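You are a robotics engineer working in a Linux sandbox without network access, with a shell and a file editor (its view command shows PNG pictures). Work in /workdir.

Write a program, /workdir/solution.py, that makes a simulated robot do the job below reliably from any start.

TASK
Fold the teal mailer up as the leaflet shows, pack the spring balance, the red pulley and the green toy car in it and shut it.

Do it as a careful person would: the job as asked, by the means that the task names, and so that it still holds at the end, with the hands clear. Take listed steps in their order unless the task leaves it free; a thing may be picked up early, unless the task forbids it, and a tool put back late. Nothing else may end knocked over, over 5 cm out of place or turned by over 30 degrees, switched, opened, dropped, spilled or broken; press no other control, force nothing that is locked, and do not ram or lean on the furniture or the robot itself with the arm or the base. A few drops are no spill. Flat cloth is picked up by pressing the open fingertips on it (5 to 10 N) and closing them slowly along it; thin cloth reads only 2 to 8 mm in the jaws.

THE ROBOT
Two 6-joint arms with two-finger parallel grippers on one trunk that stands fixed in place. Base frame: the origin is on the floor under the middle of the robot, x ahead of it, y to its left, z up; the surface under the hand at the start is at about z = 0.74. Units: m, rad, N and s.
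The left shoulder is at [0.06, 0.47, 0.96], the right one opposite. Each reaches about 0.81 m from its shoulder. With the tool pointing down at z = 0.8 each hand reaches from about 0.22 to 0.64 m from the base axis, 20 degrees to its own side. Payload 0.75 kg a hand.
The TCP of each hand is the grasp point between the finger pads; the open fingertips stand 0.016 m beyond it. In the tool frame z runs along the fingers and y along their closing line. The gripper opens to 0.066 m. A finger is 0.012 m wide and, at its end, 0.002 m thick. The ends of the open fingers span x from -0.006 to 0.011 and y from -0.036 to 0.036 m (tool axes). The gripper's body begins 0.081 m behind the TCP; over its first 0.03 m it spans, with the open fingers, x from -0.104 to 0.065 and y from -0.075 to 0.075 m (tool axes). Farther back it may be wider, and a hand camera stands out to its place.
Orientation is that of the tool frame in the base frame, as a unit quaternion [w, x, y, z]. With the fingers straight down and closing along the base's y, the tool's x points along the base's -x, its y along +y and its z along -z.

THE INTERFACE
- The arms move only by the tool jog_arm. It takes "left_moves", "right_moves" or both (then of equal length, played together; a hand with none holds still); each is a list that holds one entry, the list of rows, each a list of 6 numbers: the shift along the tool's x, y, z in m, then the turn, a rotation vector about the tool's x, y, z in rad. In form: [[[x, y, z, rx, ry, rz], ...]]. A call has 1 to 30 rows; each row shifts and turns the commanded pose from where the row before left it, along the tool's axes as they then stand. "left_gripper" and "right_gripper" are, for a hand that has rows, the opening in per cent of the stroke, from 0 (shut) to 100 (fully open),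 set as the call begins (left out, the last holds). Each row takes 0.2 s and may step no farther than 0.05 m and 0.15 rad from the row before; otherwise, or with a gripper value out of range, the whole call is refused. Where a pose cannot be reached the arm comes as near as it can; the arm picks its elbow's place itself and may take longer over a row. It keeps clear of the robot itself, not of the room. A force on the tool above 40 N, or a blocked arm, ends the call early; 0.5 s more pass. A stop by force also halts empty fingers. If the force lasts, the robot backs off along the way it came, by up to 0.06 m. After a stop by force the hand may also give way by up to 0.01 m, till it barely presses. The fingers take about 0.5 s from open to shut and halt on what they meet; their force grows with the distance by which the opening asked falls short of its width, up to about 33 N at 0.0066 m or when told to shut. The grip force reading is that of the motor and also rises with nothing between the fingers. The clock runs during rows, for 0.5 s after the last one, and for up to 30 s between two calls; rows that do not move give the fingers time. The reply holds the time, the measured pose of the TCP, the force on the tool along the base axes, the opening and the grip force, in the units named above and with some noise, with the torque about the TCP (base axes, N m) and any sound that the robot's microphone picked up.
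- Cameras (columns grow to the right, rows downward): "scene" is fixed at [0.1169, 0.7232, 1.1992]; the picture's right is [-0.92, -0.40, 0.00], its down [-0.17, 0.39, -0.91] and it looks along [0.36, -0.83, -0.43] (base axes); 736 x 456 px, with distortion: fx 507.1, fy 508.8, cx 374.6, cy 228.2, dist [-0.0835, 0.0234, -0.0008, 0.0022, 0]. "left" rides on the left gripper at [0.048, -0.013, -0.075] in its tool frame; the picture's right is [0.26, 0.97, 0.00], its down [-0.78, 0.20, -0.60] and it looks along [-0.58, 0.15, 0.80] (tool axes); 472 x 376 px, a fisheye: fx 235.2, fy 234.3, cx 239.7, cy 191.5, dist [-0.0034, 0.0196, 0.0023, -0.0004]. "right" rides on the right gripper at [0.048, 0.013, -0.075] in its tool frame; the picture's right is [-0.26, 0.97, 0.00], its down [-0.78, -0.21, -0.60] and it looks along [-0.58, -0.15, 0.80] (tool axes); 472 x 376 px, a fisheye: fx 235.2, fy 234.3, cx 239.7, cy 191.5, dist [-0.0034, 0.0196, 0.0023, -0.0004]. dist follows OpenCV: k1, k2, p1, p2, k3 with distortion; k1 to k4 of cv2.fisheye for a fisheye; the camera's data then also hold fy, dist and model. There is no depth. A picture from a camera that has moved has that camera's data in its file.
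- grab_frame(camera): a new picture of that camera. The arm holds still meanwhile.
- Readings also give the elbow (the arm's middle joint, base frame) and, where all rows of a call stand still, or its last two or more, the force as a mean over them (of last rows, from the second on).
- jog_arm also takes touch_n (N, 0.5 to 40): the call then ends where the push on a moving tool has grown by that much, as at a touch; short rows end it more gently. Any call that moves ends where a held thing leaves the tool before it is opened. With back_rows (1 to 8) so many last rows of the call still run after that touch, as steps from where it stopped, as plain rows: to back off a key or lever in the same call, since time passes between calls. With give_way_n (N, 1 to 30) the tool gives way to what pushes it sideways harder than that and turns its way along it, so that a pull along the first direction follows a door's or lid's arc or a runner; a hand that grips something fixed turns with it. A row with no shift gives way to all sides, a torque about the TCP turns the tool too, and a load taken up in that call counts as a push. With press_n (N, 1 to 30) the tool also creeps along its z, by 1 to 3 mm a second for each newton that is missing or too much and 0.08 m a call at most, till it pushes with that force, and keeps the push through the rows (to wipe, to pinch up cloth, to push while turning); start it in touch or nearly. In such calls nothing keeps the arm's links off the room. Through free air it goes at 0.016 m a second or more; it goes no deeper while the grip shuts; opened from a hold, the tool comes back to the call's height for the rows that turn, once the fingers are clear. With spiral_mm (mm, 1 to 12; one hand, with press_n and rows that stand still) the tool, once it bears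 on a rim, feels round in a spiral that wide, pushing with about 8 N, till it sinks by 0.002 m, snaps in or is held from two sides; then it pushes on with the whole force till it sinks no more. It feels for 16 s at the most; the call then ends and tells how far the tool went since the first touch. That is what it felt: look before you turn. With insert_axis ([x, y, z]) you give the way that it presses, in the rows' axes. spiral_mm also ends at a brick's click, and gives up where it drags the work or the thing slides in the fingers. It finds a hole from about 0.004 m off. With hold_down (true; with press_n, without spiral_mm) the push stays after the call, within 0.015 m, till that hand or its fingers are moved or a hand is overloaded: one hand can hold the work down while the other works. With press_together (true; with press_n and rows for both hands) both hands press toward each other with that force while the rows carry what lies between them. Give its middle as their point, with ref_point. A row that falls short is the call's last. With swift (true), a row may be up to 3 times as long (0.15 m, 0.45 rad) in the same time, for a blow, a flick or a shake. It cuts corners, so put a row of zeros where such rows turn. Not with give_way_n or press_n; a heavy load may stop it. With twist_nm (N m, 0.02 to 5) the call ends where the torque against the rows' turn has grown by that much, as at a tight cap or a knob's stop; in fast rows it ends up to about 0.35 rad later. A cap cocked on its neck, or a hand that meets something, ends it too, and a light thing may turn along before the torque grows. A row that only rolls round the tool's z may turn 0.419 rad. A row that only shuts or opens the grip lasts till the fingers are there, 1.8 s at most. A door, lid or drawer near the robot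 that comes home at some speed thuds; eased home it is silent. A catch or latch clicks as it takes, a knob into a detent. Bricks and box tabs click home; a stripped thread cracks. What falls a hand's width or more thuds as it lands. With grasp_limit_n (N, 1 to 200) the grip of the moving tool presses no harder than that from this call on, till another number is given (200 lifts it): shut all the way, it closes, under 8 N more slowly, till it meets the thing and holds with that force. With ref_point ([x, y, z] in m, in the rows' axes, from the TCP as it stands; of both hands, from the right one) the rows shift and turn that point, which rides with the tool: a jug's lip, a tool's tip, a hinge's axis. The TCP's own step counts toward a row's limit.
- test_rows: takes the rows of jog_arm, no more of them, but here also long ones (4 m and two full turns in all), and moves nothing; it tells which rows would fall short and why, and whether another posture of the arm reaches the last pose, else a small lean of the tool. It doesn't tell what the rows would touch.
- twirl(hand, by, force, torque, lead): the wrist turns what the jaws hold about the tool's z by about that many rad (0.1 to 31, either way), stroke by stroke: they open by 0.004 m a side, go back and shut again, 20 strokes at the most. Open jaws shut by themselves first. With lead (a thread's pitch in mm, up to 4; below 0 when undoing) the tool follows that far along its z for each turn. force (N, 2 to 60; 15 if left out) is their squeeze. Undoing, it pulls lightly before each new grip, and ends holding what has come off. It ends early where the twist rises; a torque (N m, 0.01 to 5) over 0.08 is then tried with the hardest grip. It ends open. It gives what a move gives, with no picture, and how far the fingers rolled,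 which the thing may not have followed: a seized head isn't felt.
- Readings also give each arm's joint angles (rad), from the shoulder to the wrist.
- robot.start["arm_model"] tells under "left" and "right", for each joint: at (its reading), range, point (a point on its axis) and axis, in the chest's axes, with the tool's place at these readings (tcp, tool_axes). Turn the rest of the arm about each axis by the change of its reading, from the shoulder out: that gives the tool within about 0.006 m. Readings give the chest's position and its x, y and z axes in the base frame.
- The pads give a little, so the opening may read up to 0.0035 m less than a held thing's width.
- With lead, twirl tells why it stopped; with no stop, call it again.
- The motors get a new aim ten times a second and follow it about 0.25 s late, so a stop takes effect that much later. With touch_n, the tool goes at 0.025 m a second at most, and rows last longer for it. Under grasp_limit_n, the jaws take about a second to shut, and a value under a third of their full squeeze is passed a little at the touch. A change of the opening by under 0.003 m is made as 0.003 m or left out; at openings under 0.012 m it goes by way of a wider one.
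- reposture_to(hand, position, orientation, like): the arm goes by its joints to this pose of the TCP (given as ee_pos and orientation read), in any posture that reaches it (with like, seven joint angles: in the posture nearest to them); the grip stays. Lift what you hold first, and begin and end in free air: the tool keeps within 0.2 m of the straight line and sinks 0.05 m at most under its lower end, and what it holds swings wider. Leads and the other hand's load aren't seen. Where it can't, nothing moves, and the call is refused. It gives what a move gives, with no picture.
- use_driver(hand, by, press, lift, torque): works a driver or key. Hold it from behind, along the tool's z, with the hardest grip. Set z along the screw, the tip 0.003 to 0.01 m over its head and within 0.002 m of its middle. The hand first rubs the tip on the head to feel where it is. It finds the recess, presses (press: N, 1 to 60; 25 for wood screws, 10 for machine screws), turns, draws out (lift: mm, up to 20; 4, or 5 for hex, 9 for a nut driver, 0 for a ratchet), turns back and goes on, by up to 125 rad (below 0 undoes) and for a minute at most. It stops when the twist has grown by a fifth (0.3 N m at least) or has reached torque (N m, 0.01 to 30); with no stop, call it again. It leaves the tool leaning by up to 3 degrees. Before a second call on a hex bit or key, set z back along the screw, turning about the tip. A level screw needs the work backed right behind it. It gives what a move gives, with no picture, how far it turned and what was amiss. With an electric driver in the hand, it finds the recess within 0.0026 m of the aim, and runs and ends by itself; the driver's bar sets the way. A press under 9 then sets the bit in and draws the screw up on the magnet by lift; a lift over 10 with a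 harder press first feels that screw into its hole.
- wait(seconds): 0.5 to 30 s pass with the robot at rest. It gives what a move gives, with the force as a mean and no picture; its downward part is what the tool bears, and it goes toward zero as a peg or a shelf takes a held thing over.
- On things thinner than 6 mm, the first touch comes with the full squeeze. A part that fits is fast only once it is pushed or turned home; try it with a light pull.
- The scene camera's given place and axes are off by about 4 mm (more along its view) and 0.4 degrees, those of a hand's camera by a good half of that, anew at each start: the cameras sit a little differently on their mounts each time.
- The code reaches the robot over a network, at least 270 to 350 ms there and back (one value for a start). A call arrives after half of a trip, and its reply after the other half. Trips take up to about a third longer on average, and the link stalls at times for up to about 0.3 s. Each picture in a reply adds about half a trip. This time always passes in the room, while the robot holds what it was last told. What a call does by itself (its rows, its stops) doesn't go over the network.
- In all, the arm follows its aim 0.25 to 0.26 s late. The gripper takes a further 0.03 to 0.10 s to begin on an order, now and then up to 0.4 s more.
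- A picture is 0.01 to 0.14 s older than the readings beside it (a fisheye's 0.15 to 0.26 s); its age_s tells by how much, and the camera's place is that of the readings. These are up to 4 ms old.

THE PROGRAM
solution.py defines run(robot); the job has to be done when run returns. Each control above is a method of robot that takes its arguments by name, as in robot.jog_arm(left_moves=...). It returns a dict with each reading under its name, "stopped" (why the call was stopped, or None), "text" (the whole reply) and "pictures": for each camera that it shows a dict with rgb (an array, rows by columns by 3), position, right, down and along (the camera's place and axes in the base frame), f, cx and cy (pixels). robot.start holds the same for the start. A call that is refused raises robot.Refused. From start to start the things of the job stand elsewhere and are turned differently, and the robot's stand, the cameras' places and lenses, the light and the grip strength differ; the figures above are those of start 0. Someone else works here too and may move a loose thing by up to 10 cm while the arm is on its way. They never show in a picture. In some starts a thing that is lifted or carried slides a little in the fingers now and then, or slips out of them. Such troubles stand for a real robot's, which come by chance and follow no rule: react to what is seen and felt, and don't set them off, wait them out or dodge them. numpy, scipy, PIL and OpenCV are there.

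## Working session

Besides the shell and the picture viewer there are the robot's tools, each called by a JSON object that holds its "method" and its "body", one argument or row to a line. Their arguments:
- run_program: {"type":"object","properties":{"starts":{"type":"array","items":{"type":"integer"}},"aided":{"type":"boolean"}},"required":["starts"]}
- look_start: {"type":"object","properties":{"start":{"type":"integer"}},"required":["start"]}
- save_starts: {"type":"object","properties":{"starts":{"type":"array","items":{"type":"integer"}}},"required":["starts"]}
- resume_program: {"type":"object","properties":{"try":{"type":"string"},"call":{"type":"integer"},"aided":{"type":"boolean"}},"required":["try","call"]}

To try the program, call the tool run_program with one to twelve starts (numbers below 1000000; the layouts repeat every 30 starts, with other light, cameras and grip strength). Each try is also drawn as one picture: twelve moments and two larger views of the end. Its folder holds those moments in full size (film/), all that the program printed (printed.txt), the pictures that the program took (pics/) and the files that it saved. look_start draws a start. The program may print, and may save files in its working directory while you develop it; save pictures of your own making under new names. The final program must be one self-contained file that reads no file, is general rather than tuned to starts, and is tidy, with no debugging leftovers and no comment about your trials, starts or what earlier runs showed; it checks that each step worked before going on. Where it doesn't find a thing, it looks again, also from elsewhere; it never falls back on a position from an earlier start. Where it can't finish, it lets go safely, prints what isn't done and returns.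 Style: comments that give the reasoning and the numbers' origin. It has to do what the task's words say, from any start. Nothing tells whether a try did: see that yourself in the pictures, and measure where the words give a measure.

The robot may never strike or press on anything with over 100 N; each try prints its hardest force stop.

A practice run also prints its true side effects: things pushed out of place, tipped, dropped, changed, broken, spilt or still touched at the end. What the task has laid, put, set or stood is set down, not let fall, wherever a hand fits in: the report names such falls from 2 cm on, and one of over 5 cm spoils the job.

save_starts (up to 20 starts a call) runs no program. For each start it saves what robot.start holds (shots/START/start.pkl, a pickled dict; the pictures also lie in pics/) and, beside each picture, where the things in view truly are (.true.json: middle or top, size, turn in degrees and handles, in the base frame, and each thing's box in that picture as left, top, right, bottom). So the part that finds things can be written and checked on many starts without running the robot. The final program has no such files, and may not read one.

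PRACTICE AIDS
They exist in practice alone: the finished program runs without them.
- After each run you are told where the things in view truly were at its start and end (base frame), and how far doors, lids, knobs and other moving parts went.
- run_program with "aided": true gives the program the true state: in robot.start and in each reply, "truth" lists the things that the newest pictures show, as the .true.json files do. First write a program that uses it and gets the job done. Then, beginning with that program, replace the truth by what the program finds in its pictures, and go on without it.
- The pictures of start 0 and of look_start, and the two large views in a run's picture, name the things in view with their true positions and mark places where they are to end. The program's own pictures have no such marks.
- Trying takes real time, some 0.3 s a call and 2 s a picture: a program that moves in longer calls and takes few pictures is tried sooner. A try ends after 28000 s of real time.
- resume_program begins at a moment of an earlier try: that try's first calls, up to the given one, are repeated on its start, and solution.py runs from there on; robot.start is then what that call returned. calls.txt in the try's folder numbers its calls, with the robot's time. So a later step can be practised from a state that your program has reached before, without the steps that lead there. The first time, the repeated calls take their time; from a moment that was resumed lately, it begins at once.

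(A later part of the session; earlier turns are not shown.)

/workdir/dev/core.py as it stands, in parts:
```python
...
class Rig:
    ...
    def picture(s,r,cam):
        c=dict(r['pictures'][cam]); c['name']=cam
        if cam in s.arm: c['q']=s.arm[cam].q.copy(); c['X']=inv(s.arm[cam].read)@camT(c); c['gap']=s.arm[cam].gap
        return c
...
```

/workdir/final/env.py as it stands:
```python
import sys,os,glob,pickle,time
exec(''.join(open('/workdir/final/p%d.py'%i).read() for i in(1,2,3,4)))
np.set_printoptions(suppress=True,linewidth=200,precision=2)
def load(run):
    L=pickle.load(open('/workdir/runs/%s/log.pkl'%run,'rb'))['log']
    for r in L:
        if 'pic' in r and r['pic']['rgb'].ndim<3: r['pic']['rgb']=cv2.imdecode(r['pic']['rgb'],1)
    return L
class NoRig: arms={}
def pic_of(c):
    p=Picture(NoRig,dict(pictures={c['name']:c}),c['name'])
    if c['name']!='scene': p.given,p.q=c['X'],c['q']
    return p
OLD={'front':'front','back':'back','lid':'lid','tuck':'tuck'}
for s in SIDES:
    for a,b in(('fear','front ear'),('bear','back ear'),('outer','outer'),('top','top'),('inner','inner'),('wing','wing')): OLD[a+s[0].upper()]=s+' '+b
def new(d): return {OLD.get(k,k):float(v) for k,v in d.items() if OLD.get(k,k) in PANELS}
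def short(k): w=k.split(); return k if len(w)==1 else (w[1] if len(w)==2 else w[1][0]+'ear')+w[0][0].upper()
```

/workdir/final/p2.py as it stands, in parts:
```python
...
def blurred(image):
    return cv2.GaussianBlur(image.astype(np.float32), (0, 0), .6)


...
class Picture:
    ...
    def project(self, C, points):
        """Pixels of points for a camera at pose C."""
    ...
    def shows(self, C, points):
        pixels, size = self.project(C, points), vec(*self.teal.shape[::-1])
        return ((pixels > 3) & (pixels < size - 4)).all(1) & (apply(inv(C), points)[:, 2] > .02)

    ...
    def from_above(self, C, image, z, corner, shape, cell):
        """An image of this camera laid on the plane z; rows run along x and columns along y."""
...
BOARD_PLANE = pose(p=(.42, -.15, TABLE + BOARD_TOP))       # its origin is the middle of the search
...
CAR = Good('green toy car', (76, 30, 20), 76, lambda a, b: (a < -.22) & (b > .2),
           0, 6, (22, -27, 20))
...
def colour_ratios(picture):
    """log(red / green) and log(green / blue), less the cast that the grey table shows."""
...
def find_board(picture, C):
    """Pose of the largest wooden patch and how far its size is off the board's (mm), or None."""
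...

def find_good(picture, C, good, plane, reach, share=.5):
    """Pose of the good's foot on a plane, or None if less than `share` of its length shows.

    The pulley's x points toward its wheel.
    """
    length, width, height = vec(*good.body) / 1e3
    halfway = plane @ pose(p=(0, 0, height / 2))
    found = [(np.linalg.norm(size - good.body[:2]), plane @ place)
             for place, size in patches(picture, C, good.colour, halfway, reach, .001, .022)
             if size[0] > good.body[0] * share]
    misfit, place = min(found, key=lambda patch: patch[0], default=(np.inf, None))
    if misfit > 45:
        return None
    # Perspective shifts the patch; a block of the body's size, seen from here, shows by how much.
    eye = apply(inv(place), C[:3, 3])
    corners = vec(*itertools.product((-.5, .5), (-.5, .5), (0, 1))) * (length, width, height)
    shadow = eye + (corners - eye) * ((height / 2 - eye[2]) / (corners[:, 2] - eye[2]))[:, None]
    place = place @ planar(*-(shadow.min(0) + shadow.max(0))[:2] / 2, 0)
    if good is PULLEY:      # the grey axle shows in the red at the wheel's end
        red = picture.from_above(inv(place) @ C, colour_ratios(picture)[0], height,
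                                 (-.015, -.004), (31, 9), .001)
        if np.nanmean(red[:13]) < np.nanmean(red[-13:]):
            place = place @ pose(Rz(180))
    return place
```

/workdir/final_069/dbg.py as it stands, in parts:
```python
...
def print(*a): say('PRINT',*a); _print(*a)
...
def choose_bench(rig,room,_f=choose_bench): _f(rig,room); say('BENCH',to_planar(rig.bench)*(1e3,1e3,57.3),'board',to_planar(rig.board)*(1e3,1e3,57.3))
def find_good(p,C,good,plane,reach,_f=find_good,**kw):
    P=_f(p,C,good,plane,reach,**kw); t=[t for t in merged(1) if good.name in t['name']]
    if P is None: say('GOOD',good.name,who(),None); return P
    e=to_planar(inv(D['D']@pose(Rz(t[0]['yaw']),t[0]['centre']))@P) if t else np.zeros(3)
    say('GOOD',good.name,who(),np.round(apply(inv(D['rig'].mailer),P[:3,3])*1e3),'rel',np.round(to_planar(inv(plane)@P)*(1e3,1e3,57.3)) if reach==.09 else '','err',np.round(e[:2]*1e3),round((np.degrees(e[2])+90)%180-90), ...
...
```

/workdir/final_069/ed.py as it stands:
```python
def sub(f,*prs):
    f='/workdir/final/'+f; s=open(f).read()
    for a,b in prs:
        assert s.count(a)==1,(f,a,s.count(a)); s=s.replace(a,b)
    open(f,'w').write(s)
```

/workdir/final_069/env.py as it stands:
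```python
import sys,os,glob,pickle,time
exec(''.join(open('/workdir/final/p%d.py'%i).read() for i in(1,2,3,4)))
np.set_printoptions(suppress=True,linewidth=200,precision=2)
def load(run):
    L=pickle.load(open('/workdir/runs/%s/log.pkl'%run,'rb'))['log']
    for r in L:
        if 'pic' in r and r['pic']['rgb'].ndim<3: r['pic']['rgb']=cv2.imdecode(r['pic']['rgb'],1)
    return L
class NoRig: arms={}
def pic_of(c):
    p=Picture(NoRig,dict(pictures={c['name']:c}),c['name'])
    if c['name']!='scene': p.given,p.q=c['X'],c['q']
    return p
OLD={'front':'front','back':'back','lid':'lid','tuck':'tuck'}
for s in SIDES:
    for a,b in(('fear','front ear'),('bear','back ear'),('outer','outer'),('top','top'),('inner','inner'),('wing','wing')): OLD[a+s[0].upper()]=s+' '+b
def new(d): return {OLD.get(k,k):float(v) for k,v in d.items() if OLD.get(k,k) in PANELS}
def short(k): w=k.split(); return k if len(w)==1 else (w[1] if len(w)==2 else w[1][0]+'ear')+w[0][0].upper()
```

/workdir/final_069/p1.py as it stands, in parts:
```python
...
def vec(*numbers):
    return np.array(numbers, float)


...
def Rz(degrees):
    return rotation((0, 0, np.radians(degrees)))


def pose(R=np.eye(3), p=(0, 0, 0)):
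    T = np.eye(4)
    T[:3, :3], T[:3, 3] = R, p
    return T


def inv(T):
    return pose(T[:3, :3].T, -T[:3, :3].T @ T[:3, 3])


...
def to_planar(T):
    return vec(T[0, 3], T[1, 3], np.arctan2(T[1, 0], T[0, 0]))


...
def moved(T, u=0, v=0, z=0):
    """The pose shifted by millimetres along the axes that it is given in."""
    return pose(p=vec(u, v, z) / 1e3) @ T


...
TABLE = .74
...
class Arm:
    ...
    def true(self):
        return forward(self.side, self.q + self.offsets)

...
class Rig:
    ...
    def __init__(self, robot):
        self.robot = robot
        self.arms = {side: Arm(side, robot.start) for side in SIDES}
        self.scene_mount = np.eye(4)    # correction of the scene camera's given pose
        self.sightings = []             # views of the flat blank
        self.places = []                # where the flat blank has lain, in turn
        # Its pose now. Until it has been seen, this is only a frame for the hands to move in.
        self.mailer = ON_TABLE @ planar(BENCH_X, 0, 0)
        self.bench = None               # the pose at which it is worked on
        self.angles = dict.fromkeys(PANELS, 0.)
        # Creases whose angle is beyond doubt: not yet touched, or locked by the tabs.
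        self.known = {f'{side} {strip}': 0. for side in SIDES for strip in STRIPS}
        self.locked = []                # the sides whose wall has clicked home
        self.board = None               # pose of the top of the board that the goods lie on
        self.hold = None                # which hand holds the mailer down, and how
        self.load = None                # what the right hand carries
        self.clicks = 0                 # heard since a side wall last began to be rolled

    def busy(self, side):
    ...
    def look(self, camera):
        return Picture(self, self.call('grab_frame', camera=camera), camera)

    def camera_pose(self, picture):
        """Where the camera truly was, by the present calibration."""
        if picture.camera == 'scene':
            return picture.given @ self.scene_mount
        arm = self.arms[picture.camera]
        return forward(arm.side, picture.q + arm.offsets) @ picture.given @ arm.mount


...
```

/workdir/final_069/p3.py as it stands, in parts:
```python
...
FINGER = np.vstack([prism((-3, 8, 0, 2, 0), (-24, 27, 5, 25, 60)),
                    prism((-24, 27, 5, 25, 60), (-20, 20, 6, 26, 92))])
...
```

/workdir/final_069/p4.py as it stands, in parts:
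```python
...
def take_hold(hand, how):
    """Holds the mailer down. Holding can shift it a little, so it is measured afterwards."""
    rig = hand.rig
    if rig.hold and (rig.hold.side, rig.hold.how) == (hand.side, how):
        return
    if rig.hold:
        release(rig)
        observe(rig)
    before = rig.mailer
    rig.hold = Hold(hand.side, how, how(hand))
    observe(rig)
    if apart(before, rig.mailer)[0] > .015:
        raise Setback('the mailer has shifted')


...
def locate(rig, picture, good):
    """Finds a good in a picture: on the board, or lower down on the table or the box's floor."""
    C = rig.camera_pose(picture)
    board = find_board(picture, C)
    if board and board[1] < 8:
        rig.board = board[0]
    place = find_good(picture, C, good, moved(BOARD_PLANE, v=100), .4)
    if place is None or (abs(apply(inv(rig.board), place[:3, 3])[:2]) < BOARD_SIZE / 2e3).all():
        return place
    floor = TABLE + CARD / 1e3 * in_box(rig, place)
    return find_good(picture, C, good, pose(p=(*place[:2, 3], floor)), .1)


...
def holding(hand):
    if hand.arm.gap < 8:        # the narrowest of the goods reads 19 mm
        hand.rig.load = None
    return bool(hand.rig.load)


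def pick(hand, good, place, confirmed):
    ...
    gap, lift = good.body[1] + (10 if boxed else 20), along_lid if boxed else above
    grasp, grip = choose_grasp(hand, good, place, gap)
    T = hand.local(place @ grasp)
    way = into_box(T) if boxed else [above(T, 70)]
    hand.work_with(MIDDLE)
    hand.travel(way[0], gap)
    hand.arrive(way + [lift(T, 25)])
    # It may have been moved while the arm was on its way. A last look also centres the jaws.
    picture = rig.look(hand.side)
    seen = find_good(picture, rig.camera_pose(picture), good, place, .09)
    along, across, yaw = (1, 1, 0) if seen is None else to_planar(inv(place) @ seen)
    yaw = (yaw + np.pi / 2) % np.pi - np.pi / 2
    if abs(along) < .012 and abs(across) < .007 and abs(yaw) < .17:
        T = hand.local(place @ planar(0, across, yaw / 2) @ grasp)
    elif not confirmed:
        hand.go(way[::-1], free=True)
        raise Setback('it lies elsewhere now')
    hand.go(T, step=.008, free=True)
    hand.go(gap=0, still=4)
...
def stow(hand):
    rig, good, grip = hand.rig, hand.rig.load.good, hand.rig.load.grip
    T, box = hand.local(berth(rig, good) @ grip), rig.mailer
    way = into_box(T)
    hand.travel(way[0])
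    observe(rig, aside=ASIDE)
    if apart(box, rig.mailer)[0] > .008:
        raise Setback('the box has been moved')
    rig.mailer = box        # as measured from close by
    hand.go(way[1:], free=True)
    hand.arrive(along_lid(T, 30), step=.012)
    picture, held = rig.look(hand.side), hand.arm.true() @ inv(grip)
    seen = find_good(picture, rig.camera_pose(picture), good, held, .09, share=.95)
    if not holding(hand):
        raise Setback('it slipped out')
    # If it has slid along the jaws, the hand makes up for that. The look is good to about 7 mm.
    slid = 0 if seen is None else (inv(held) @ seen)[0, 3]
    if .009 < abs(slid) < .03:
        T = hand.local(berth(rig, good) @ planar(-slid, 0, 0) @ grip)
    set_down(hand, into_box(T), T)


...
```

```bash
cd /workdir && cp final_069/p2.py final/p2.py && cat > /tmp/a.py <<'E'
exec(open('/workdir/final/env.py').read())
def over(picture,C,plane,reach):
    (a,b),bright=colour_ratios(picture),blurred(picture.rgb).mean(2)
    grey=np.hypot(a,b)<.3; green=(a<-.12)&(b>.12)
    dark=(grey|green)&(bright<.72*np.percentile(bright[grey],70))
    cell=.002; n=int(2*reach/cell)
    dark,green=(np.nan_to_num(picture.from_above(inv(plane)@C,m.astype(np.float32),.02,(-reach,-reach),(n,n),cell),nan=k) for m,k in((dark,.5),(green,0)))
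    grid=np.stack(np.mgrid[-30:31,-30:31],-1)*2.
    best=(0,)
    for yaw in range(0,180,6):
        out=(abs(grid@Rz(yaw)[:2,:2])-(38,15)).max(-1)
        inner,ring=out<-1,(out>5)&(out<12)
        s=cv2.filter2D(dark,-1,(inner/inner.sum()-ring/ring.sum()).astype(np.float32))
        if s.max()>best[0]:
            at=np.unravel_index(s.argmax(),s.shape)
            g=cv2.filter2D(green,-1,(out<6).astype(np.float32))[at]*4
            best=(s.max(),g,plane@pose(Rz(yaw),(*(cell*vec(*at)-reach),0)))
    return best
tot=0
for run in sys.argv[1:]:
    L=load(run); P=[r for r in L if 'pic' in r and r['pic']['name']=='right' and ('seek' in r['tag'] or 'pack_goods' in r['tag'] or 'pick' in r['tag'] or 'stow' in r['tag'])]
    for r in P:
        p=pic_of(r['pic']); t=[t for t in r['truth'] or [] if t['name']=='green toy car']
        car=t[0] if t else None; tot+=1
        s,g,place=over(p,r['T'],moved(BOARD_PLANE,v=100,z=-22),.4)
        d=np.linalg.norm(place[:2,3]-car['centre'][:2])*1e3 if car else 999
        if (s>.66 and d>30) or (car and car['tilt']>90): print(run,r['n'],r['tag'],'s %.2f g %.0f'%(s,g),'d %.0f'%d,to_planar(place)*(1,1,57.3),car and car['tilt'])
print(tot)
E
time python3 /tmp/a.py $(cd runs; ls -d 069_* 068_*)
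```

```text
068_start24 684 look_at<seek s 0.67 g 0 d 445 [0.82 0.05 0.  ] 0
068_start24 700 stow<pack s 0.82 g 0 d 223 [ 0.34  0.26 96.01] 0
068_start24 744 look_at<seek s 0.70 g -0 d 186 [ 0.24 -0.09 90.01] 0
068_start25 668 look_at<seek s 0.72 g -0 d 305 [ 0.35 -0.05  0.  ] 0
068_start25 700 look_at<seek s 0.72 g 0 d 97 [ 0.34 -0.05  0.  ] 0
068_start25 702 look_at<seek s 0.70 g -0 d 194 [ 0.55 -0.02 36.  ] 0
068_start25 705 pick<pack s 0.67 g -0 d 221 [  0.33  -0.17 126.01] 0
068_start25 731 look_at<seek s 0.71 g -0 d 98 [ 0.34 -0.05  0.  ] 0
068_start25 733 look_at<seek s 0.68 g 0 d 103 [ 0.35 -0.05  0.  ] 0
068_start27 682 look_at<seek s 0.75 g 0 d 70 [ 0.44  0.   90.01] 0
068_start27 711 look_at<seek s 0.75 g 0 d 177 [  0.46  -0.12 156.01] 0
068_start29 667 look_at<seek s 0.81 g 0 d 516 [ 0.82 -0.05  0.  ] 0
068_start29 674 pick<pack s 0.67 g -0 d 171 [ 0.36 -0.45 90.01] 0
068_start29 699 look_at<seek s 0.77 g 0 d 429 [ 0.8  -0.05  0.  ] 0
068_start29 701 look_at<seek s 0.82 g 0 d 446 [ 0.82 -0.05  0.  ] 0
068_start29 706 pick<pack s 0.72 g 0 d 351 [ 0.18  0.34 90.01] 0
068_start29 717 stow<pack s 0.76 g 18 d 237 [ 0.34  0.28 96.01] 0
068_start29 728 look_at<seek s 0.72 g -0 d 188 [  0.47  -0.12 138.01] 0
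068_start29 730 look_at<seek s 0.69 g -0 d 174 [  0.45  -0.11 138.01] 0
068_start29 733 look_at<seek s 0.83 g 0 d 446 [ 0.82 -0.05  0.  ] 0
068_start38 736 look_at<seek s 0.71 g 0 d 525 [0.82 0.04 0.  ] 0
068_start38 770 look_at<seek s 0.69 g 0 d 93 [ 0.45 -0.01 30.  ] 0
068_start38 775 pick<pack s 0.78 g 0 d 94 [ 0.45 -0.01 90.01] 0
068_start38 788 stow<pack s 0.81 g -0 d 244 [  0.32   0.28 102.01] 0
068_start38 806 look_at<seek s 0.74 g 0 d 446 [0.82 0.04 0.  ] 0
068_start38 823 stow<pack s 0.71 g -0 d 178 [ 0.42  0.21 60.  ] 0
068_start48 770 stow<pack s 0.69 g -0 d 237 [ 0.31  0.3  90.01] 20
068_start48 785 look_at<seek s 0.69 g 0 d 93 [ 0.34 -0.02  0.  ] 0
068_start48 805 stow<pack s 0.80 g -0 d 249 [ 0.32  0.32 96.01] 0
068_start48 816 look_at<seek s 0.76 g 0 d 152 [  0.47  -0.04 144.01] 0
068_start48 818 look_at<seek s 0.67 g 0 d 161 [  0.47  -0.05 138.01] 0
068_start48 820 look_at<seek s 0.71 g -0 d 85 [ 0.34 -0.02  0.  ] 0
068_start48 822 look_at<seek s 0.72 g 0 d 88 [ 0.34 -0.02  0.  ] 0
068_start48 838 stow<pack s 0.76 g -0 d 185 [ 0.43  0.24 66.  ] 0
069_start22 701 stow<pack s 0.69 g 0 d 166 [ 0.42  0.2  60.  ] 0
069_start28 700 stow<pack s 0.76 g 0 d 502 [  0.64  -0.39 138.01] 0
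069_start32 650 look_at<seek s 0.73 g 0 d 206 [ 0.52 -0.04 42.  ] 0
069_start32 684 look_at<seek s 0.79 g 0 d 414 [ 0.76 -0.11  0.  ] 0
069_start32 700 stow<pack s 0.81 g 0 d 203 [  0.33   0.23 102.01] 0
069_start32 718 look_at<seek s 0.75 g 0 d 237 [ 0.59 -0.08 42.  ] 0
069_start32 735 stow<pack s 0.74 g 0 d 157 [ 0.41  0.19 66.  ] 0
069_start34 637 look_at<seek s 0.85 g -0 d 9 [  0.3   -0.13 150.01] 167
069_start34 639 look_at<seek s 0.61 g 0 d 233 [ 0.52 -0.17 90.01] 167
069_start34 641 look_at<seek s 0.59 g 22 d 323 [ 0.28 -0.45 90.01] 167
069_start34 643 look_at<seek s 0.86 g 333 d 14 [  0.29  -0.11 144.01] 167
069_start34 646 look_at<seek s 0.85 g 164 d 11 [  0.3   -0.13 150.01] 167
069_start34 648 look_at<seek s 0.61 g -0 d 298 [ 0.52 -0.32 90.01] 167
069_start34 650 look_at<seek s 0.61 g 0 d 531 [ 0.74 -0.4   0.  ] 167
069_start34 651 look_at<seek s 0.61 g 0 d 533 [ 0.74 -0.4   0.  ] 167
069_start34 661 look_at<seek s 0.61 g -0 d 233 [ 0.52 -0.17 90.01] 167
069_start34 663 look_at<seek s 0.61 g 0 d 233 [ 0.52 -0.17 90.01] 167
069_start34 665 look_at<seek s 0.60 g 0 d 323 [ 0.27 -0.45 90.01] 167
069_start34 667 look_at<seek s 0.86 g 326 d 14 [  0.29  -0.11 144.01] 167
069_start34 669 look_at<seek s 0.85 g 4 d 6 [  0.29  -0.12 150.01] 167
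069_start34 671 look_at<seek s 0.85 g 136 d 11 [  0.3   -0.13 144.01] 167
069_start34 673 look_at<seek s 0.61 g -0 d 301 [ 0.52 -0.32 90.01] 167
069_start34 675 look_at<seek s 0.61 g 0 d 532 [ 0.74 -0.41  0.  ] 167
069_start34 676 look_at<seek s 0.61 g 0 d 532 [ 0.74 -0.41  0.  ] 167
069_start34 686 look_at<seek s 0.61 g -0 d 233 [ 0.52 -0.17 90.01] 167
069_start34 688 look_at<seek s 0.61 g 0 d 235 [ 0.52 -0.17 90.01] 167
069_start34 690 look_at<seek s 0.57 g 0 d 268 [  0.54  -0.23 120.01] 167
069_start34 692 look_at<seek s 0.87 g 335 d 14 [  0.29  -0.11 144.01] 167
069_start34 695 look_at<seek s 0.86 g 144 d 11 [  0.3   -0.13 144.01] 167
069_start34 697 look_at<seek s 0.61 g 0 d 299 [ 0.52 -0.32 90.01] 167
069_start34 699 look_at<seek s 0.61 g 0 d 357 [ 0.64 -0.17 90.01] 167
069_start34 700 look_at<seek s 0.61 g 0 d 357 [ 0.64 -0.17 90.01] 167
069_start35 652 pick<pack s 0.66 g 0 d 70 [ 0.57 -0.26 54.  ] 0
069_start35 697 stow<pack s 0.83 g 0 d 227 [ 0.34  0.26 96.01] 0
069_start35 715 look_at<seek s 0.67 g 0 d 95 [ 0.46 -0.02 24.  ] 0
069_start35 731 stow<pack s 0.78 g -0 d 160 [ 0.43  0.19 60.  ] 0
069_start35 742 look_at<seek s 0.69 g -0 d 200 [ 0.24 -0.09 90.01] 0
069_start37 778 look_at<seek s 0.70 g 0 d 176 [ 0.52 -0.45 90.01] 0
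069_start37 785 pick<pack s 0.67 g -0 d 173 [ 0.44 -0.45 90.01] 0
069_start37 812 look_at<seek s 0.68 g 0 d 530 [ 0.52 -0.45 90.01] 0
069_start37 814 look_at<seek s 0.66 g 0 d 527 [ 0.51 -0.45  0.  ] 0
069_start37 818 pick<pack s 0.71 g -0 d 493 [ 0.31 -0.43 48.  ] 0
069_start37 830 stow<pack s 0.71 g 0 d 280 [ 0.35  0.34 90.01] 0
069_start37 846 look_at<seek s 0.68 g 0 d 509 [ 0.52 -0.45 90.01] 0
069_start39 678 look_at<seek s 0.67 g 0 d 477 [ 0.82 -0.13  0.  ] 0
069_start39 680 look_at<seek s 0.75 g 0 d 479 [ 0.82 -0.13  0.  ] 0
069_start39 712 look_at<seek s 0.67 g 0 d 476 [ 0.82 -0.13  0.  ] 0
069_start39 714 look_at<seek s 0.72 g 0 d 478 [ 0.82 -0.13  0.  ] 0
069_start43 634 look_at<seek s 0.81 g 0 d 383 [ 0.82 -0.12  0.  ] 0
069_start43 636 look_at<seek s 0.78 g 0 d 364 [ 0.8  -0.12  0.  ] 0
069_start43 666 look_at<seek s 0.79 g 0 d 469 [ 0.81 -0.12  0.  ] 0
069_start43 668 look_at<seek s 0.82 g 0 d 475 [ 0.82 -0.12  0.  ] 0
069_start43 684 stow<pack s 0.82 g 0 d 230 [ 0.34  0.27 96.01] 0
069_start43 695 look_at<seek s 0.67 g -0 d 252 [  0.47  -0.19 132.01] 0
069_start43 700 look_at<seek s 0.81 g 0 d 474 [ 0.82 -0.12  0.  ] 0
069_start43 702 look_at<seek s 0.79 g 0 d 474 [ 0.82 -0.12  0.  ] 0
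069_start44 769 stow<pack s 0.76 g -0 d 239 [ 0.34  0.3  96.01] 0
069_start44 804 stow<pack s 0.71 g 0 d 289 [ 0.48  0.33 60.  ] 0
069_start47 737 stow<pack s 0.81 g -0 d 227 [ 0.34  0.27 96.01] 0
329
real	1m47.202s
user	2m23.897s
sys	0m0.697s
```

```bash
cd /workdir && cat > /tmp/a.py <<'E'
exec(open('/workdir/final/env.py').read())
def over(picture,C,plane,reach):
    (a,b),bright=colour_ratios(picture),blurred(picture.rgb).mean(2)
    grey=np.hypot(a,b)<.3
    dark=(grey|CAR.colour(a,b))&(bright<.72*np.percentile(bright[grey],70))
    cell=.002; n=int(2*reach/cell)
    dark=np.nan_to_num(picture.from_above(inv(plane)@C,dark.astype(np.float32),.024,(-reach,-reach),(n,n),cell),nan=1)
    grid=np.stack(np.mgrid[-30:31,-30:31],-1)*2.
    best=(0,)
    for yaw in range(0,180,6):
        out=(abs(grid@Rz(yaw)[:2,:2])-(38,15)).max(-1)
        inner,ring=out<-1,(out>5)&(out<12)
        s=(1-cv2.filter2D(1-dark,-1,(inner/inner.sum()).astype(np.float32),borderType=0))+cv2.filter2D(1-dark,-1,(ring/ring.sum()).astype(np.float32),borderType=0)-1
        if s.max()>best[0]:
            at=np.unravel_index(s.argmax(),s.shape)
            best=(s.max(),plane@pose(Rz(yaw),(*(cell*vec(*at)-reach),0)))
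    return best
tot=0
for run in sys.argv[1:]:
    L=load(run); P=[r for r in L if 'pic' in r and r['pic']['name']=='right' and ('seek' in r['tag'] or 'pack_goods' in r['tag'] or 'pick' in r['tag'])]
    for r in P:
        p=pic_of(r['pic']); t=[t for t in r['truth'] or [] if t['name']=='green toy car']
        car=t[0] if t else None; tot+=1
        s,place=over(p,r['T'],pose(p=(.42,-.05,TABLE)),.3)
        d=np.linalg.norm(place[:2,3]-car['centre'][:2])*1e3 if car else 999
        if (s>.7 and d>30) or (car and car['tilt']>90 and d<30): print(run,r['n'],r['tag'],'s %.2f'%(s),'d %.0f'%d,to_planar(place)*(1e3,1e3,57.3),car and car['tilt'])
print(tot)
E
time python3 /tmp/a.py $(cd runs; ls -d 069_* 068_*)
```

```text
068_start25 668 look_at<seek s 0.71 d 302 [346. -50.   0.] 0
068_start25 700 look_at<seek s 0.71 d 100 [344. -50.   0.] 0
068_start25 702 look_at<seek s 0.72 d 191 [544. -22.  36.] 0
068_start25 731 look_at<seek s 0.71 d 99 [344. -50.   0.] 0
068_start27 711 look_at<seek s 0.76 d 174 [ 462.   -114.    156.01] 0
068_start29 728 look_at<seek s 0.71 d 188 [ 466.   -122.    138.01] 0
068_start38 775 pick<pack s 0.80 d 104 [452.   -24.    90.01] 0
068_start48 816 look_at<seek s 0.76 d 148 [462.   -38.   144.01] 0
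068_start48 820 look_at<seek s 0.70 d 87 [344. -18.   0.] 0
068_start48 822 look_at<seek s 0.71 d 92 [342. -22.   0.] 0
069_start32 650 look_at<seek s 0.74 d 233 [540. -26.  42.] 0
069_start32 684 look_at<seek s 0.71 d 319 [ 666. -100.   36.] 0
069_start32 718 look_at<seek s 0.76 d 246 [602. -64.  42.] 0
069_start34 637 look_at<seek s 0.84 d 9 [ 298.   -128.    150.01] 167
069_start34 643 look_at<seek s 0.84 d 16 [ 294.   -112.    144.01] 167
069_start34 646 look_at<seek s 0.84 d 13 [ 298.   -136.    150.01] 167
069_start34 667 look_at<seek s 0.85 d 16 [ 294.   -112.    144.01] 167
069_start34 669 look_at<seek s 0.81 d 6 [ 292.   -122.    150.01] 167
069_start34 671 look_at<seek s 0.84 d 13 [ 298.   -136.    144.01] 167
069_start34 692 look_at<seek s 0.85 d 16 [ 294.   -112.    144.01] 167
069_start34 695 look_at<seek s 0.85 d 13 [ 298.   -136.    144.01] 167
284
real	1m1.819s
user	1m29.123s
sys	0m0.407s
```

```bash
cd /workdir && cat > /tmp/b.py <<'E'
exec(open('/workdir/final/env.py').read())
ims=[]
for run,n,x,y in(('068_start27',711,462,-114),('068_start38',775,452,-24),('068_start48',816,462,-38),('069_start32',718,602,-64),('068_start25',700,344,-50),('069_start34',669,292,-122)):
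    r=[r for r in load(run) if 'pic' in r and r['n']==n][0]; p=pic_of(r['pic']); im=r['pic']['rgb'].copy()
    px=p.project(r['T'],np.array([[x/1e3,y/1e3,.764]]))[0]; cv2.circle(im,(int(px[0]),int(px[1])),40,(255,0,255),1)
    for s in(1,-1):
        q=p.project(p.given,(FINGER+(0,.033,0))*(1,s,1)); cv2.polylines(im,[cv2.convexHull(q.astype(np.int32))],True,(255,255,0),1)
    ims.append(im)
cv2.imwrite('/workdir/dev/z.png',np.vstack([np.hstack(ims[i:i+3]) for i in range(0,6,3)])[...,::-1])
E
python3 /tmp/b.py
```

```text
(no output)
```

View /workdir/dev/z.png

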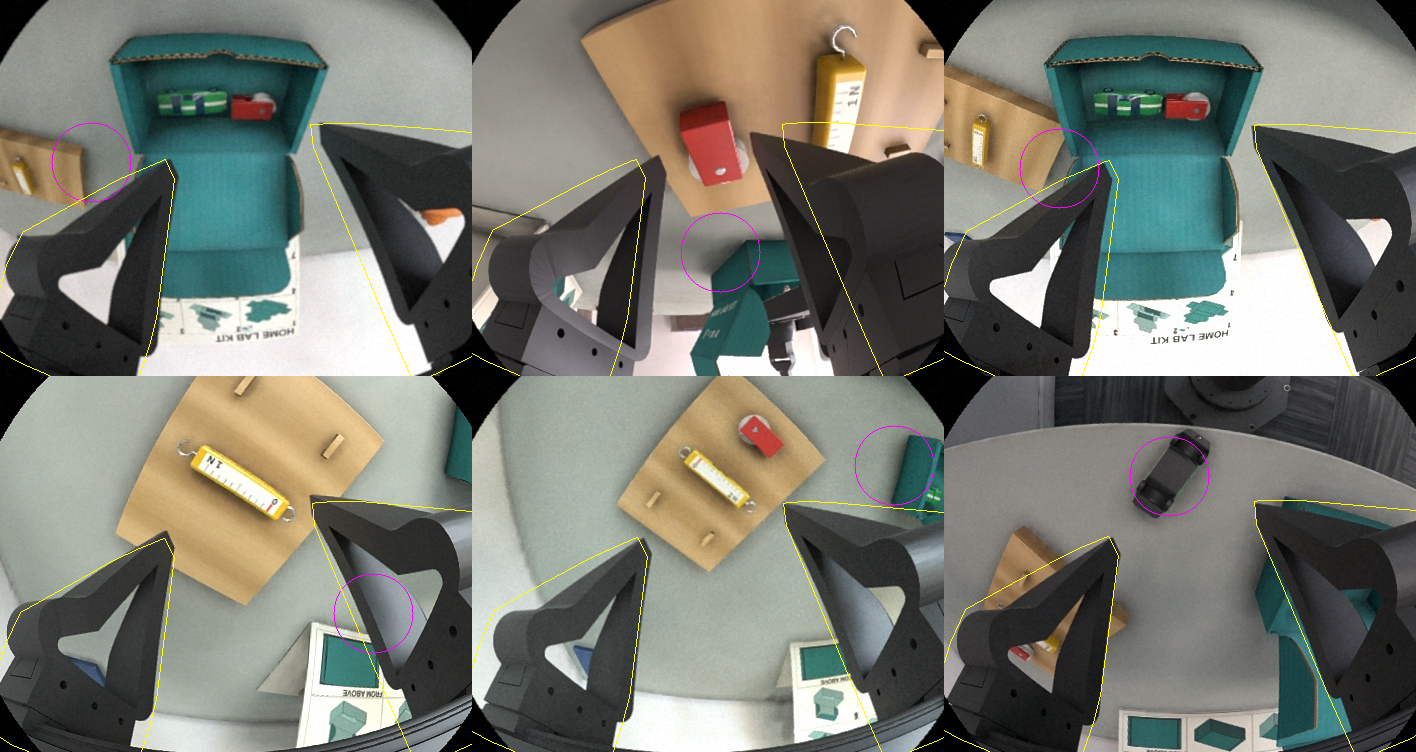

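```bash
cd /workdir && sed -i 's|    dark=(grey.*|    dark=(grey\|CAR.colour(a,b))*np.clip((.8-bright/np.percentile(bright[grey],70))/.25,0,1)|; s/if (s>.7 and/if (s>.6 and/' /tmp/a.py && time python3 /tmp/a.py $(cd runs; ls -d 069_* 068_*) | sort -k5 -r | head -30
```

```text
069_start34 692 look_at<seek s 0.84 d 16 [ 294.   -112.    144.01] 167
069_start34 667 look_at<seek s 0.84 d 16 [ 294.   -112.    144.01] 167
069_start34 643 look_at<seek s 0.84 d 16 [ 294.   -112.    144.01] 167
069_start34 695 look_at<seek s 0.81 d 13 [ 298.   -136.    144.01] 167
069_start34 669 look_at<seek s 0.80 d 6 [ 294.   -124.    150.01] 167
069_start34 671 look_at<seek s 0.80 d 13 [ 298.   -136.    150.01] 167
069_start34 646 look_at<seek s 0.80 d 11 [ 298.   -134.    150.01] 167
069_start34 637 look_at<seek s 0.78 d 9 [ 298.   -128.    150.01] 167
069_start32 718 look_at<seek s 0.72 d 234 [576. -88.  42.] 0
068_start38 775 pick<pack s 0.71 d 85 [448.     4.    96.01] 0
069_start32 650 look_at<seek s 0.69 d 200 [516. -50.  42.] 0
068_start25 702 look_at<seek s 0.68 d 175 [514. -46.  36.] 0
069_start35 652 pick<pack s 0.67 d 69 [ 572. -256.   54.] 0
069_start32 684 look_at<seek s 0.67 d 313 [ 648. -120.   42.] 0
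068_start24 659 pick<pack s 0.65 d 91 [ 488. -176.   42.] 0
068_start24 721 pick<pack s 0.65 d 74 [444.    30.    96.01] 0
068_start25 670 look_at<seek s 0.65 d 280 [ 646. -112.   36.] 0
068_start25 705 pick<pack s 0.65 d 223 [ 332.   -172.    126.01] 0
068_start48 816 look_at<seek s 0.65 d 141 [456.   -34.   144.01] 0
069_start32 655 pick<pack s 0.64 d 83 [ 486.   -220.    168.01] 0
068_start27 680 look_at<seek s 0.64 d 60 [426.     4.    90.01] 0
069_start28 688 pick<pack s 0.64 d 304 [ 504.   -232.    138.01] 0
069_start47 696 pick<pack s 0.63 d 84 [ 442. -204.    6.] 0
068_start48 759 pick<pack s 0.63 d 83 [ 338.   -280.     72.01] 0
068_start27 716 look_at<seek s 0.63 d 60 [426.     4.    90.01] 0
068_start27 646 look_at<seek s 0.63 d 334 [426.     4.    90.01] 0
068_start24 689 pick<pack s 0.63 d 289 [ 606.   -126.     90.01] 0
068_start25 733 look_at<seek s 0.63 d 263 [606. -60.  36.] 0
068_start25 764 look_at<pack_goods s 0.63 d 130 [362.   172.    90.01] 0
068_start48 820 look_at<seek s 0.62 d 87 [344. -18.   0.] 0
real	1m1.136s
user	1m29.253s
sys	0m0.357s
```

```bash
cd /workdir && python3 - <<'E'
exec(open('/workdir/final/ed.py').read())
sub('p2.py',
('''def find_good(picture, C, good, plane, reach, share=.5):
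    """Pose of the good's foot on a plane, or None if less than `share` of its length shows.

    The pulley's x points toward its wheel.
    """
    length, width, height = vec(*good.body) / 1e3
''','''def find_overturned(picture, C, plane, reach):
    """Pose of the car on its back, or None. It then shows hardly any green, but a chassis at half
    of the table's brightness, with lighter or coloured ground all round it."""
    (a, b), bright = colour_ratios(picture), blurred(picture.rgb).mean(2)
    grey, cell = np.hypot(a, b) < .3, .002
    dark = np.clip((.8 - bright / np.percentile(bright[grey], 70)) / .25, 0, 1)
    ground = np.where(grey | CAR.colour(a, b), 1 - dark, 1).astype(np.float32)
    ground = np.nan_to_num(picture.from_above(inv(plane) @ C, ground, .024, (-reach, -reach),
                                              (int(2 * reach / cell),) * 2, cell))
    around = np.stack(np.mgrid[-30:31, -30:31], -1) * cell * 1e3
    best, found = .75, None         # shadows and fingers score less
    for yaw in range(0, 180, 6):
        out = (abs(around @ Rz(yaw)[:2, :2]) - vec(*CAR.body[:2]) / 2).max(-1)
        ring, block = (out > 5) & (out < 12), out < -1
        kernel = (ring / ring.sum() - block / block.sum()).astype(np.float32)
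        score = cv2.filter2D(ground, -1, kernel, borderType=cv2.BORDER_CONSTANT)
        if score.max() > best:
            best, at = score.max(), np.unravel_index(score.argmax(), score.shape)
            found = plane @ pose(Rz(yaw), (*cell * vec(*at) - reach, 0))
    return found


def find_good(rig, picture, good, plane, reach, share=.5):
    """Pose of the good's foot on a plane, or None if less than `share` of its length shows.

    The pulley's x points toward its wheel.
    """
    C, (length, width, height) = rig.camera_pose(picture), vec(*good.body) / 1e3
'''),
('''    if misfit > 45:
        return None
''','''    if good is CAR and rig.fumbled and misfit > 15:
        overturned = find_overturned(picture, C, plane, min(reach, .3))
        if overturned is not None:
            return overturned
    if misfit > 45:
        return None
'''))
sub('p1.py',('''        self.load = None                # what the right hand carries
''','''        self.load = None                # what the right hand carries
        self.fumbled = False            # a good has got out of the jaws, and may lie any way up
'''))
sub('p4.py',
('''    C = rig.camera_pose(picture)
    board = find_board(picture, C)
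''','''    board = find_board(picture, rig.camera_pose(picture))
'''),
("find_good(picture, C, good, moved(BOARD_PLANE, v=100), .4)","find_good(rig, picture, good, moved(BOARD_PLANE, v=100), .4)"),
("find_good(picture, C, good, pose(p=(*place[:2, 3], floor)), .1)","find_good(rig, picture, good, pose(p=(*place[:2, 3], floor)), .1)"),
('''    picture = rig.look(hand.side)
    seen = find_good(picture, rig.camera_pose(picture), good, place, .09)
''','''    seen = find_good(rig, rig.look(hand.side), good, place, .09)
'''),
('''    picture, held = rig.look(hand.side), hand.arm.true() @ inv(grip)
    seen = find_good(picture, rig.camera_pose(picture), good, held, .09, share=.95)
''','''    held = hand.arm.true() @ inv(grip)
    seen = find_good(rig, rig.look(hand.side), good, held, .09, share=.95)
'''),
('''    if hand.arm.gap < 8:        # the narrowest of the goods reads 19 mm
        hand.rig.load = None
    return bool(hand.rig.load)
''','''    rig = hand.rig
    if rig.load and hand.arm.gap < 8:       # the narrowest of the goods reads 19 mm
        rig.load, rig.fumbled = None, True
    return bool(rig.load)
'''))
sub('dbg.py',('''def find_good(p,C,good,plane,reach,_f=find_good,**kw):
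    P=_f(p,C,good,plane,reach,**kw)''','''def find_good(rig,p,good,plane,reach,_f=find_good,**kw):
    P=_f(rig,p,good,plane,reach,**kw)'''))
E
awk '$1>=620 && $1<=634' runs/069_start34/out.txt | cut -c1-170; echo; W=170 dev/o.sh 069_start37 'PRINT|!' | head -20
```

```text
620 pick<pack r at[  79.6 -313.7   28.9] e[-0.4 -0.5  0.9] F[1 1 2] g50.2/0 
621 pick<pack r at[  80.4 -312.6   28.6] e[0.4 0.6 0.6] F[-4 -2  5] g28.7/29 
622 pick<pack r at[  78.8 -313.2   52.1] e[-1.2 -0.  -0.9] F[ 0  1 -3] g28.7/28 
623 pick<pack r at[  77.9 -313.4   97.6] e[-2.3 -0.  -0.4] F[ 0  0 -4] g28.7/29 
624    ! stopped in row 16 (right hand): the held thing left the tool; the commanded pose is now the measured one
624 travel<stow r at[  11.4 -228.1   90.8] e[0. 0. 0.] F[-1 -2  0] g0.0/21 
624 PRINT Setback (green toy car): it slipped out
625 recover<pack r at[  10.9 -228.4   91.2] e[-0.5 -0.3 -1.6] F[ 1  0 -3] g0.0/21 
626 recover<pack r at[  -2.5 -231.5  142.8] e[-1.1 -0.9 -3. ] F[ 0  0 -3] g0.0/21 
627 travel<to_lookout l at[ 14.6 139.9 228.9] e[-0.4 -0.1 -1.1] F[-3  3 -2] g66.0/0 
629 travel<to_lookout r at[  13.4 -139.9  226.6] e[-1.6  0.1 -3.4] F[-4 -4 -2] g0.0/21 
631 to_lookout<observe r at[  15.  -139.3  231.3] e[-0.   0.7  1.3] F[ 1  1 -3] g65.7/0 
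634 OBS pack<pack_goods t1384 seen 0.98 moved 1 -0 -0.0
634 BENCH [345.  70.   0.] board [ 485.8 -294.   -41.5]

runs/069_start37
170 ! stopped in row 1 (left hand): the force on the tool passed its limit at 40 N (the readings are from after the stop); the commanded pose is now the measured one
170 PRINT Setback (raise the front wall): stopped in row 1 (left hand): the force on the tool passed its limit at 40 N (the readings are from after the stop); the command
184 PRINT Once more: raise the front wall
216 ! stopped in row 2 (left hand): the force on the tool passed its limit at 40 N (the readings are from after the stop); the commanded pose is now the measured one
216 PRINT Setback (raise the front wall): stopped in row 2 (left hand): the force on the tool passed its limit at 40 N (the readings are from after the stop); the command
230 PRINT Once more: raise the front wall
401 PRINT Once more: lift the right flap
464 ! stopped in row 1 (right hand): the held thing left the tool; the commanded pose is now the measured one
469 ! heard: click, click
531 PRINT Setback (raise the left wall): the finger met the edge of the flap
543 PRINT Once more: raise the left wall
606 ! stopped in row 1 (left hand): the held thing left the tool; the commanded pose is now the measured one
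611 ! heard: click, click
947 PRINT The goods are packed and the lid is seen shut, at 87 degrees.
```

```bash
cd /workdir && awk '($1>=140 && $1<=186) || ($1>=205 && $1<=262)' runs/069_start37/out.txt | cut -c1-150
```

```text
140 dwell<raise_wall l at[26.7 92.7 27.7] e[-1.5 -1.1  0.7] F[-3  2  7] g2.0/27 
141 raise_wall<lift_and_raise l at[52.8 94.1 36.5] e[-1.2 -0.9 -1. ] F[-5  2  4] g2.0/27 
142 raise_wall<lift_and_raise l at[54.5 94.8 37.1] e[ 0.5 -0.2 -0.4] F[-2  0  1] g53.3/0 
143 raise_wall<lift_and_raise l at[ 56.9 155.2  36.9] e[ 2.9  0.2 -0.6] F[ 3 -1 -4] g53.3/0 
144 travel<to_lookout l at[ 16.2 139.  231.4] e[ 1.2 -1.   1.4] F[ 1 -2 -3] g66.1/0 
146 OBS work<fold_walls t288 seen 0.97 moved -1 0 0.2 back:84/82 bearL:-7/-5
147 travel<lift_edge l at[-77.7 139.6  60.8] e[0.3 0.6 0.8] F[1 0 3] g66.1/0 
148 arrive<lift_edge l at[-78.9 139.1  10.9] e[-0.9  0.1  0.9] F[ 1 -1  2] g66.1/0 
149 settle<arrive l at[-79.2 139.5   8.8] e[-1.2  0.5 -1.2] F[1 0 2] g66.1/0 
150 settle<arrive l at[-77.7 138.9   9.8] e[ 0.3 -0.1 -0.2] F[ 1 -2 -4] g66.1/0 
151 touch<lift_edge l at[-77.7 138.4   5.9] e[ 0.3 -0.6 -0.1] F[-2  3  2] g66.1/0 
152 touch<lift_edge l at[-78.1 138.7   4. ] e[-0.1 -0.3  0. ] F[-1  1  2] g66.1/0 
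153 touch<lift_edge l at[-79.3 140.5   1.7] e[-1.3  1.5 -0.4] F[0 1 2] g66.1/0 
154 touch<lift_edge l at[-79.2 140.2   0.9] e[-1.2  1.2  0.8] F[-2  3  7] g66.1/0 
155 lift_edge<work l at[-78.8 131.7   1.4] e[-0.8 -1.3  0.2] F[-5 12  5] g66.1/0 
156 lift_edge<work l at[-79.3 131.4   5. ] e[-1.3 -0.3 -2.2] F[-2  8 -3] g66.1/0 
157 lift_edge<work l at[-78.8 122.4  30.2] e[-0.8  0.1  0.2] F[-2  7 -1] g66.1/0 
158 lift_edge<work l at[-78.  123.   31.4] e[-0.  -1.   0.3] F[ 2 -2 -3] g66.1/0 
159 lift_edge<work l at[-77.8 146.   26.4] e[ 0.2 -0.8 -0.1] F[ 2 -3 -3] g66.1/0 
160 travel<to_lookout l at[ 48.8 139.5 231.8] e[ 0.8 -0.5  1.8] F[ 1 -1 -3] g66.1/0 
162 OBS work<lift_and_raise t315 seen 0.96 moved -0 -0 0.2 fearL:11/-99
163 travel<raise_wall l at[-86.3 136.2  56.4] e[ 0.7  0.3 -0.2] F[ 1 -1  3] g45.0/0 
164 arrive<raise_wall l at[-90.3 139.6  19.4] e[-3.3  3.8 -2.2] F[-2  1  2] g45.0/0 
165 settle<arrive l at[-88.9 137.   21. ] e[-1.9  1.2 -0.6] F[ 0  0 -4] g45.0/0 
166 settle<arrive l at[-87.3 136.   21.7] e[-0.3  0.1  0.1] F[ 0  1 -2] g45.0/0 
167 raise_wall<lift_and_raise l at[-87.8 106.8  20.7] e[-0.8  1.  -1. ] F[-1  2  3] g45.0/0 
168 raise_wall<lift_and_raise l at[-87.8 106.5  20.2] e[-0.8  0.7 -1.5] F[-2  1  1] g10.1/0 
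169 raise_wall<lift_and_raise l at[-90.2  94.9   6.9] e[-0.2  2.5 -1.7] F[-2  2  2] g10.3/1 
170    ! stopped in row 1 (left hand): the force on the tool passed its limit at 40 N (the readings are from after the stop); the commanded pose is no
170 PRINT Setback (raise the front wall): stopped in row 1 (left hand): the force on the tool passed its limit at 40 N (the readings are from after th
171 recover<work l at[-89.8  90.4  12.3] e[ 0.  -2.4  2. ] F[ 0 -3  2] g27.4/0 
172 recover<work l at[-89.3 126.2  47.7] e[ 0.6  0.  -2.8] F[ 1  0 -4] g28.4/0 
173 release<recover r at[   0.8 -159.3    5.6] e[0. 0. 0.] F[1 0 1] g0.0/18 
174 release<recover r at[   0.2 -159.8    9.3] e[-0.5 -0.5 -3.4] F[ 4  4 -4] g0.0/18 
175 release<recover r at[   0.6 -205.7   90.4] e[ 0.   0.8 -2.3] F[ 3  4 -3] g0.0/18 
176 travel<to_lookout l at[ 16.1 137.6 230.8] e[ 1.1 -2.4  0.8] F[ 1  0 -3] g28.4/0 
178 to_lookout<observe l at[ 13.7 139.7 230.1] e[-1.3 -0.3  0.1] F[ 4 -4  0] g66.1/0 
179 travel<to_lookout r at[  16.3 -146.6  226.7] e[ 1.3 -0.6 -0.8] F[ 0  0 -3] g0.0/19 
181 to_lookout<observe r at[  13.6 -145.8  227.3] e[-1.4  0.2 -0.3] F[5 5 0] g66.1/0 
184 OBS work<fold_walls t353 seen 0.98 moved -0 -0 -0.3 front:-1/-99 fearL:15/-99
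184 PRINT Once more: raise the front wall
185 travel<press_on r at[  -0.5 -180.4   74.3] e[-0.5  0.6  1.3] F[1 0 2] g0.0/19 
186 arrive<press_on r at[  -0.1 -160.3   12.6] e[-0.1 -0.3 -0.4] F[-2 -2  2] g0.0/19 
205 lift_edge<work l at[-77.9 142.7  26.2] e[ 0.1 -0.5 -0.3] F[ 2 -3 -3] g66.1/0 
206 travel<to_lookout l at[ 50.1 138.5 232.1] e[ 2.1 -1.5  2.1] F[ 0 -1 -2] g66.1/0 
208 OBS work<lift_and_raise t392 seen 0.96 moved -0 0 0.1 fearL:17/-99
209 travel<raise_wall l at[-82.6 136.   55.6] e[ 4.4  0.2 -1. ] F[1 1 2] g45.0/0 
210 arrive<raise_wall l at[-87.6 137.   21.1] e[-0.6  1.2 -0.5] F[-1  1  3] g45.0/0 
211 settle<arrive l at[-86.4 137.3  20.8] e[ 0.6  1.5 -0.8] F[-1  1  3] g45.0/0 
212 settle<arrive l at[-86.1 135.2  21. ] e[ 0.9 -0.6 -0.5] F[-2  1  4] g45.0/0 
213 raise_wall<lift_and_raise l at[-86.1 106.8  21.5] e[ 0.9  1.  -0.1] F[-1  2  3] g45.0/0 
214 raise_wall<lift_and_raise l at[-87.9 105.6  20.8] e[-0.9 -0.2 -0.8] F[-2  2  2] g10.1/0 
215 raise_wall<lift_and_raise l at[-89.3  93.9   8. ] e[ 0.7  1.5 -0.5] F[-2  2  3] g10.1/0 
216    ! stopped in row 2 (left hand): the force on the tool passed its limit at 40 N (the readings are from after the stop); the commanded pose is no
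216 PRINT Setback (raise the front wall): stopped in row 2 (left hand): the force on the tool passed its limit at 40 N (the readings are from after th
217 recover<work l at[-89.5  90.3  12.7] e[-0.8 -1.5  1.3] F[ 1 -3 -2] g27.7/0 
218 recover<work l at[-88.7 126.5  49.1] e[ 0.2  1.1 -2.2] F[ 1 -1 -4] g28.3/0 
219 release<recover r at[  -0.3 -158.8    5.7] e[0. 0. 0.] F[-1  0  0] g0.0/19 
220 release<recover r at[  -0.5 -159.9    9.4] e[-0.3 -1.1 -3.3] F[ 4  3 -5] g0.0/20 
221 release<recover r at[  -0.4 -206.4   89.9] e[-0.2 -0.7 -2.8] F[ 5  3 -3] g0.0/19 
222 travel<to_lookout l at[ 15.6 139.  230.8] e[ 0.6 -1.   0.8] F[ 1  0 -3] g28.3/0 
224 to_lookout<observe l at[ 13.2 140.3 229.4] e[-1.8  0.3 -0.6] F[ 0 -1  3] g66.1/0 
225 travel<to_lookout r at[  16.1 -145.   228.5] e[1.1 1.  0.9] F[ 1  0 -3] g0.0/18 
227 to_lookout<observe r at[  14.6 -146.4  228.8] e[-0.4 -0.4  1.2] F[4 4 0] g65.5/0 
230 OBS work<fold_walls t431 seen 0.98 moved -0 -1 -0.1 front:-1/-99 fearL:18/-99
230 PRINT Once more: raise the front wall
231 travel<press_on r at[  -0.1 -180.9   71.9] e[-0.1  0.1 -1.1] F[1 0 2] g0.0/18 
232 arrive<press_on r at[   0.2 -159.3   14.5] e[0.2 0.7 1.5] F[-3 -3  2] g0.0/18 
233 settle<arrive r at[   0.4 -159.9   12.8] e[ 0.4  0.1 -0.2] F[1 0 0] g0.0/18 
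234 touch<press_on r at[  -0.8 -160.9    8.3] e[-0.8 -0.9 -0.2] F[1 0 2] g0.0/18 
235 touch<press_on r at[   0.5 -158.9    7.1] e[0.5 1.1 1.6] F[-3 -2  2] g0.0/18 
236 touch<press_on r at[   0.7 -157.9    5.6] e[0.7 2.1 3.1] F[-3 -3  5] g0.0/19 
237 touch<press_on r at[   1.1 -157.     4.9] e[1.1 3.  5.4] F[ 0 -1 14] g0.0/19 
238 bear<press_on r at[   0.9 -157.1    5. ] e[-0.2 -0.1  0. ] F[ 2  3 16] g0.0/19 
240 OBS take_hold<work t446 seen 0.99 moved 0 1 0.1
241 travel<lift_edge l at[-78.  139.5  60.4] e[0.  0.5 0.4] F[1 0 2] g66.1/0 
242 arrive<lift_edge l at[-78.  139.2  11. ] e[-0.   0.2  1. ] F[ 1 -1  3] g66.1/0 
243 touch<lift_edge l at[-78.6 139.2   6.3] e[-0.6  0.2  0.3] F[ 0 -1  1] g66.1/0 
244 touch<lift_edge l at[-77.6 138.2   4.5] e[ 0.4 -0.8  0.5] F[-2  2  2] g66.1/0 
245 touch<lift_edge l at[-76.9 137.5   2.7] e[ 1.1 -1.5  0.7] F[-2  1  2] g66.1/0 
246 touch<lift_edge l at[-77.3 137.7   0.9] e[ 0.7 -1.3  0.8] F[-1  2  2] g66.1/0 
247 touch<lift_edge l at[-77.1 137.9   0.8] e[ 0.9 -1.1  2.6] F[-1  3 20] g65.7/0 
248 lift_edge<work l at[-78.  124.1   4.2] e[-0.  -8.9  3.1] F[-1  4  1] g66.1/0 
249 lift_edge<work l at[-76.8 117.9  10.5] e[  1.2 -10.1   3.4] F[ 0  1 -4] g66.1/0 
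250 lift_edge<work l at[-78.  112.3  31.9] e[-0.  -6.3  2. ] F[ 0  1 -5] g66.1/0 
251 lift_edge<work l at[-80.5 121.9  30.3] e[-2.5  1.6 -0.7] F[ 2 -3 -3] g66.1/0 
252 lift_edge<work l at[-78.9 142.9  26.6] e[-0.9 -0.3  0.1] F[ 2 -4 -2] g66.1/0 
253 travel<to_lookout l at[ 49.  140.5 231.5] e[1.  0.5 1.5] F[ 1 -1 -3] g66.1/0 
255 OBS work<lift_and_raise t471 seen 0.97 moved 0 0 0.0 fearL:19/-99
256 travel<raise_wall l at[-87.2 136.3  55.4] e[-0.2  0.5 -1.1] F[1 0 2] g45.0/0 
257 arrive<raise_wall l at[-88.  136.9  21.4] e[-1.   1.1 -0.1] F[0 1 3] g45.0/0 
258 settle<arrive l at[-87.8 135.9  21.7] e[-0.8  0.1  0.2] F[-1  1  1] g45.0/0 
259 raise_wall<lift_and_raise l at[-87.4 105.6  21.4] e[-0.4 -0.2 -0.1] F[-1  2  2] g45.0/0 
260 raise_wall<lift_and_raise l at[-87.3 104.7  21. ] e[-0.3 -1.1 -0.5] F[-1  1  2] g10.1/0 
261 raise_wall<lift_and_raise l at[-90.3  92.8   7.8] e[-0.3  0.3 -0.6] F[-1  2  3] g10.1/0 
262 raise_wall<lift_and_raise l at[-89.9  91.2   9.2] e[ 0.1 -1.3  0.7] F[ 0  0 -2] g2.0/27 
```

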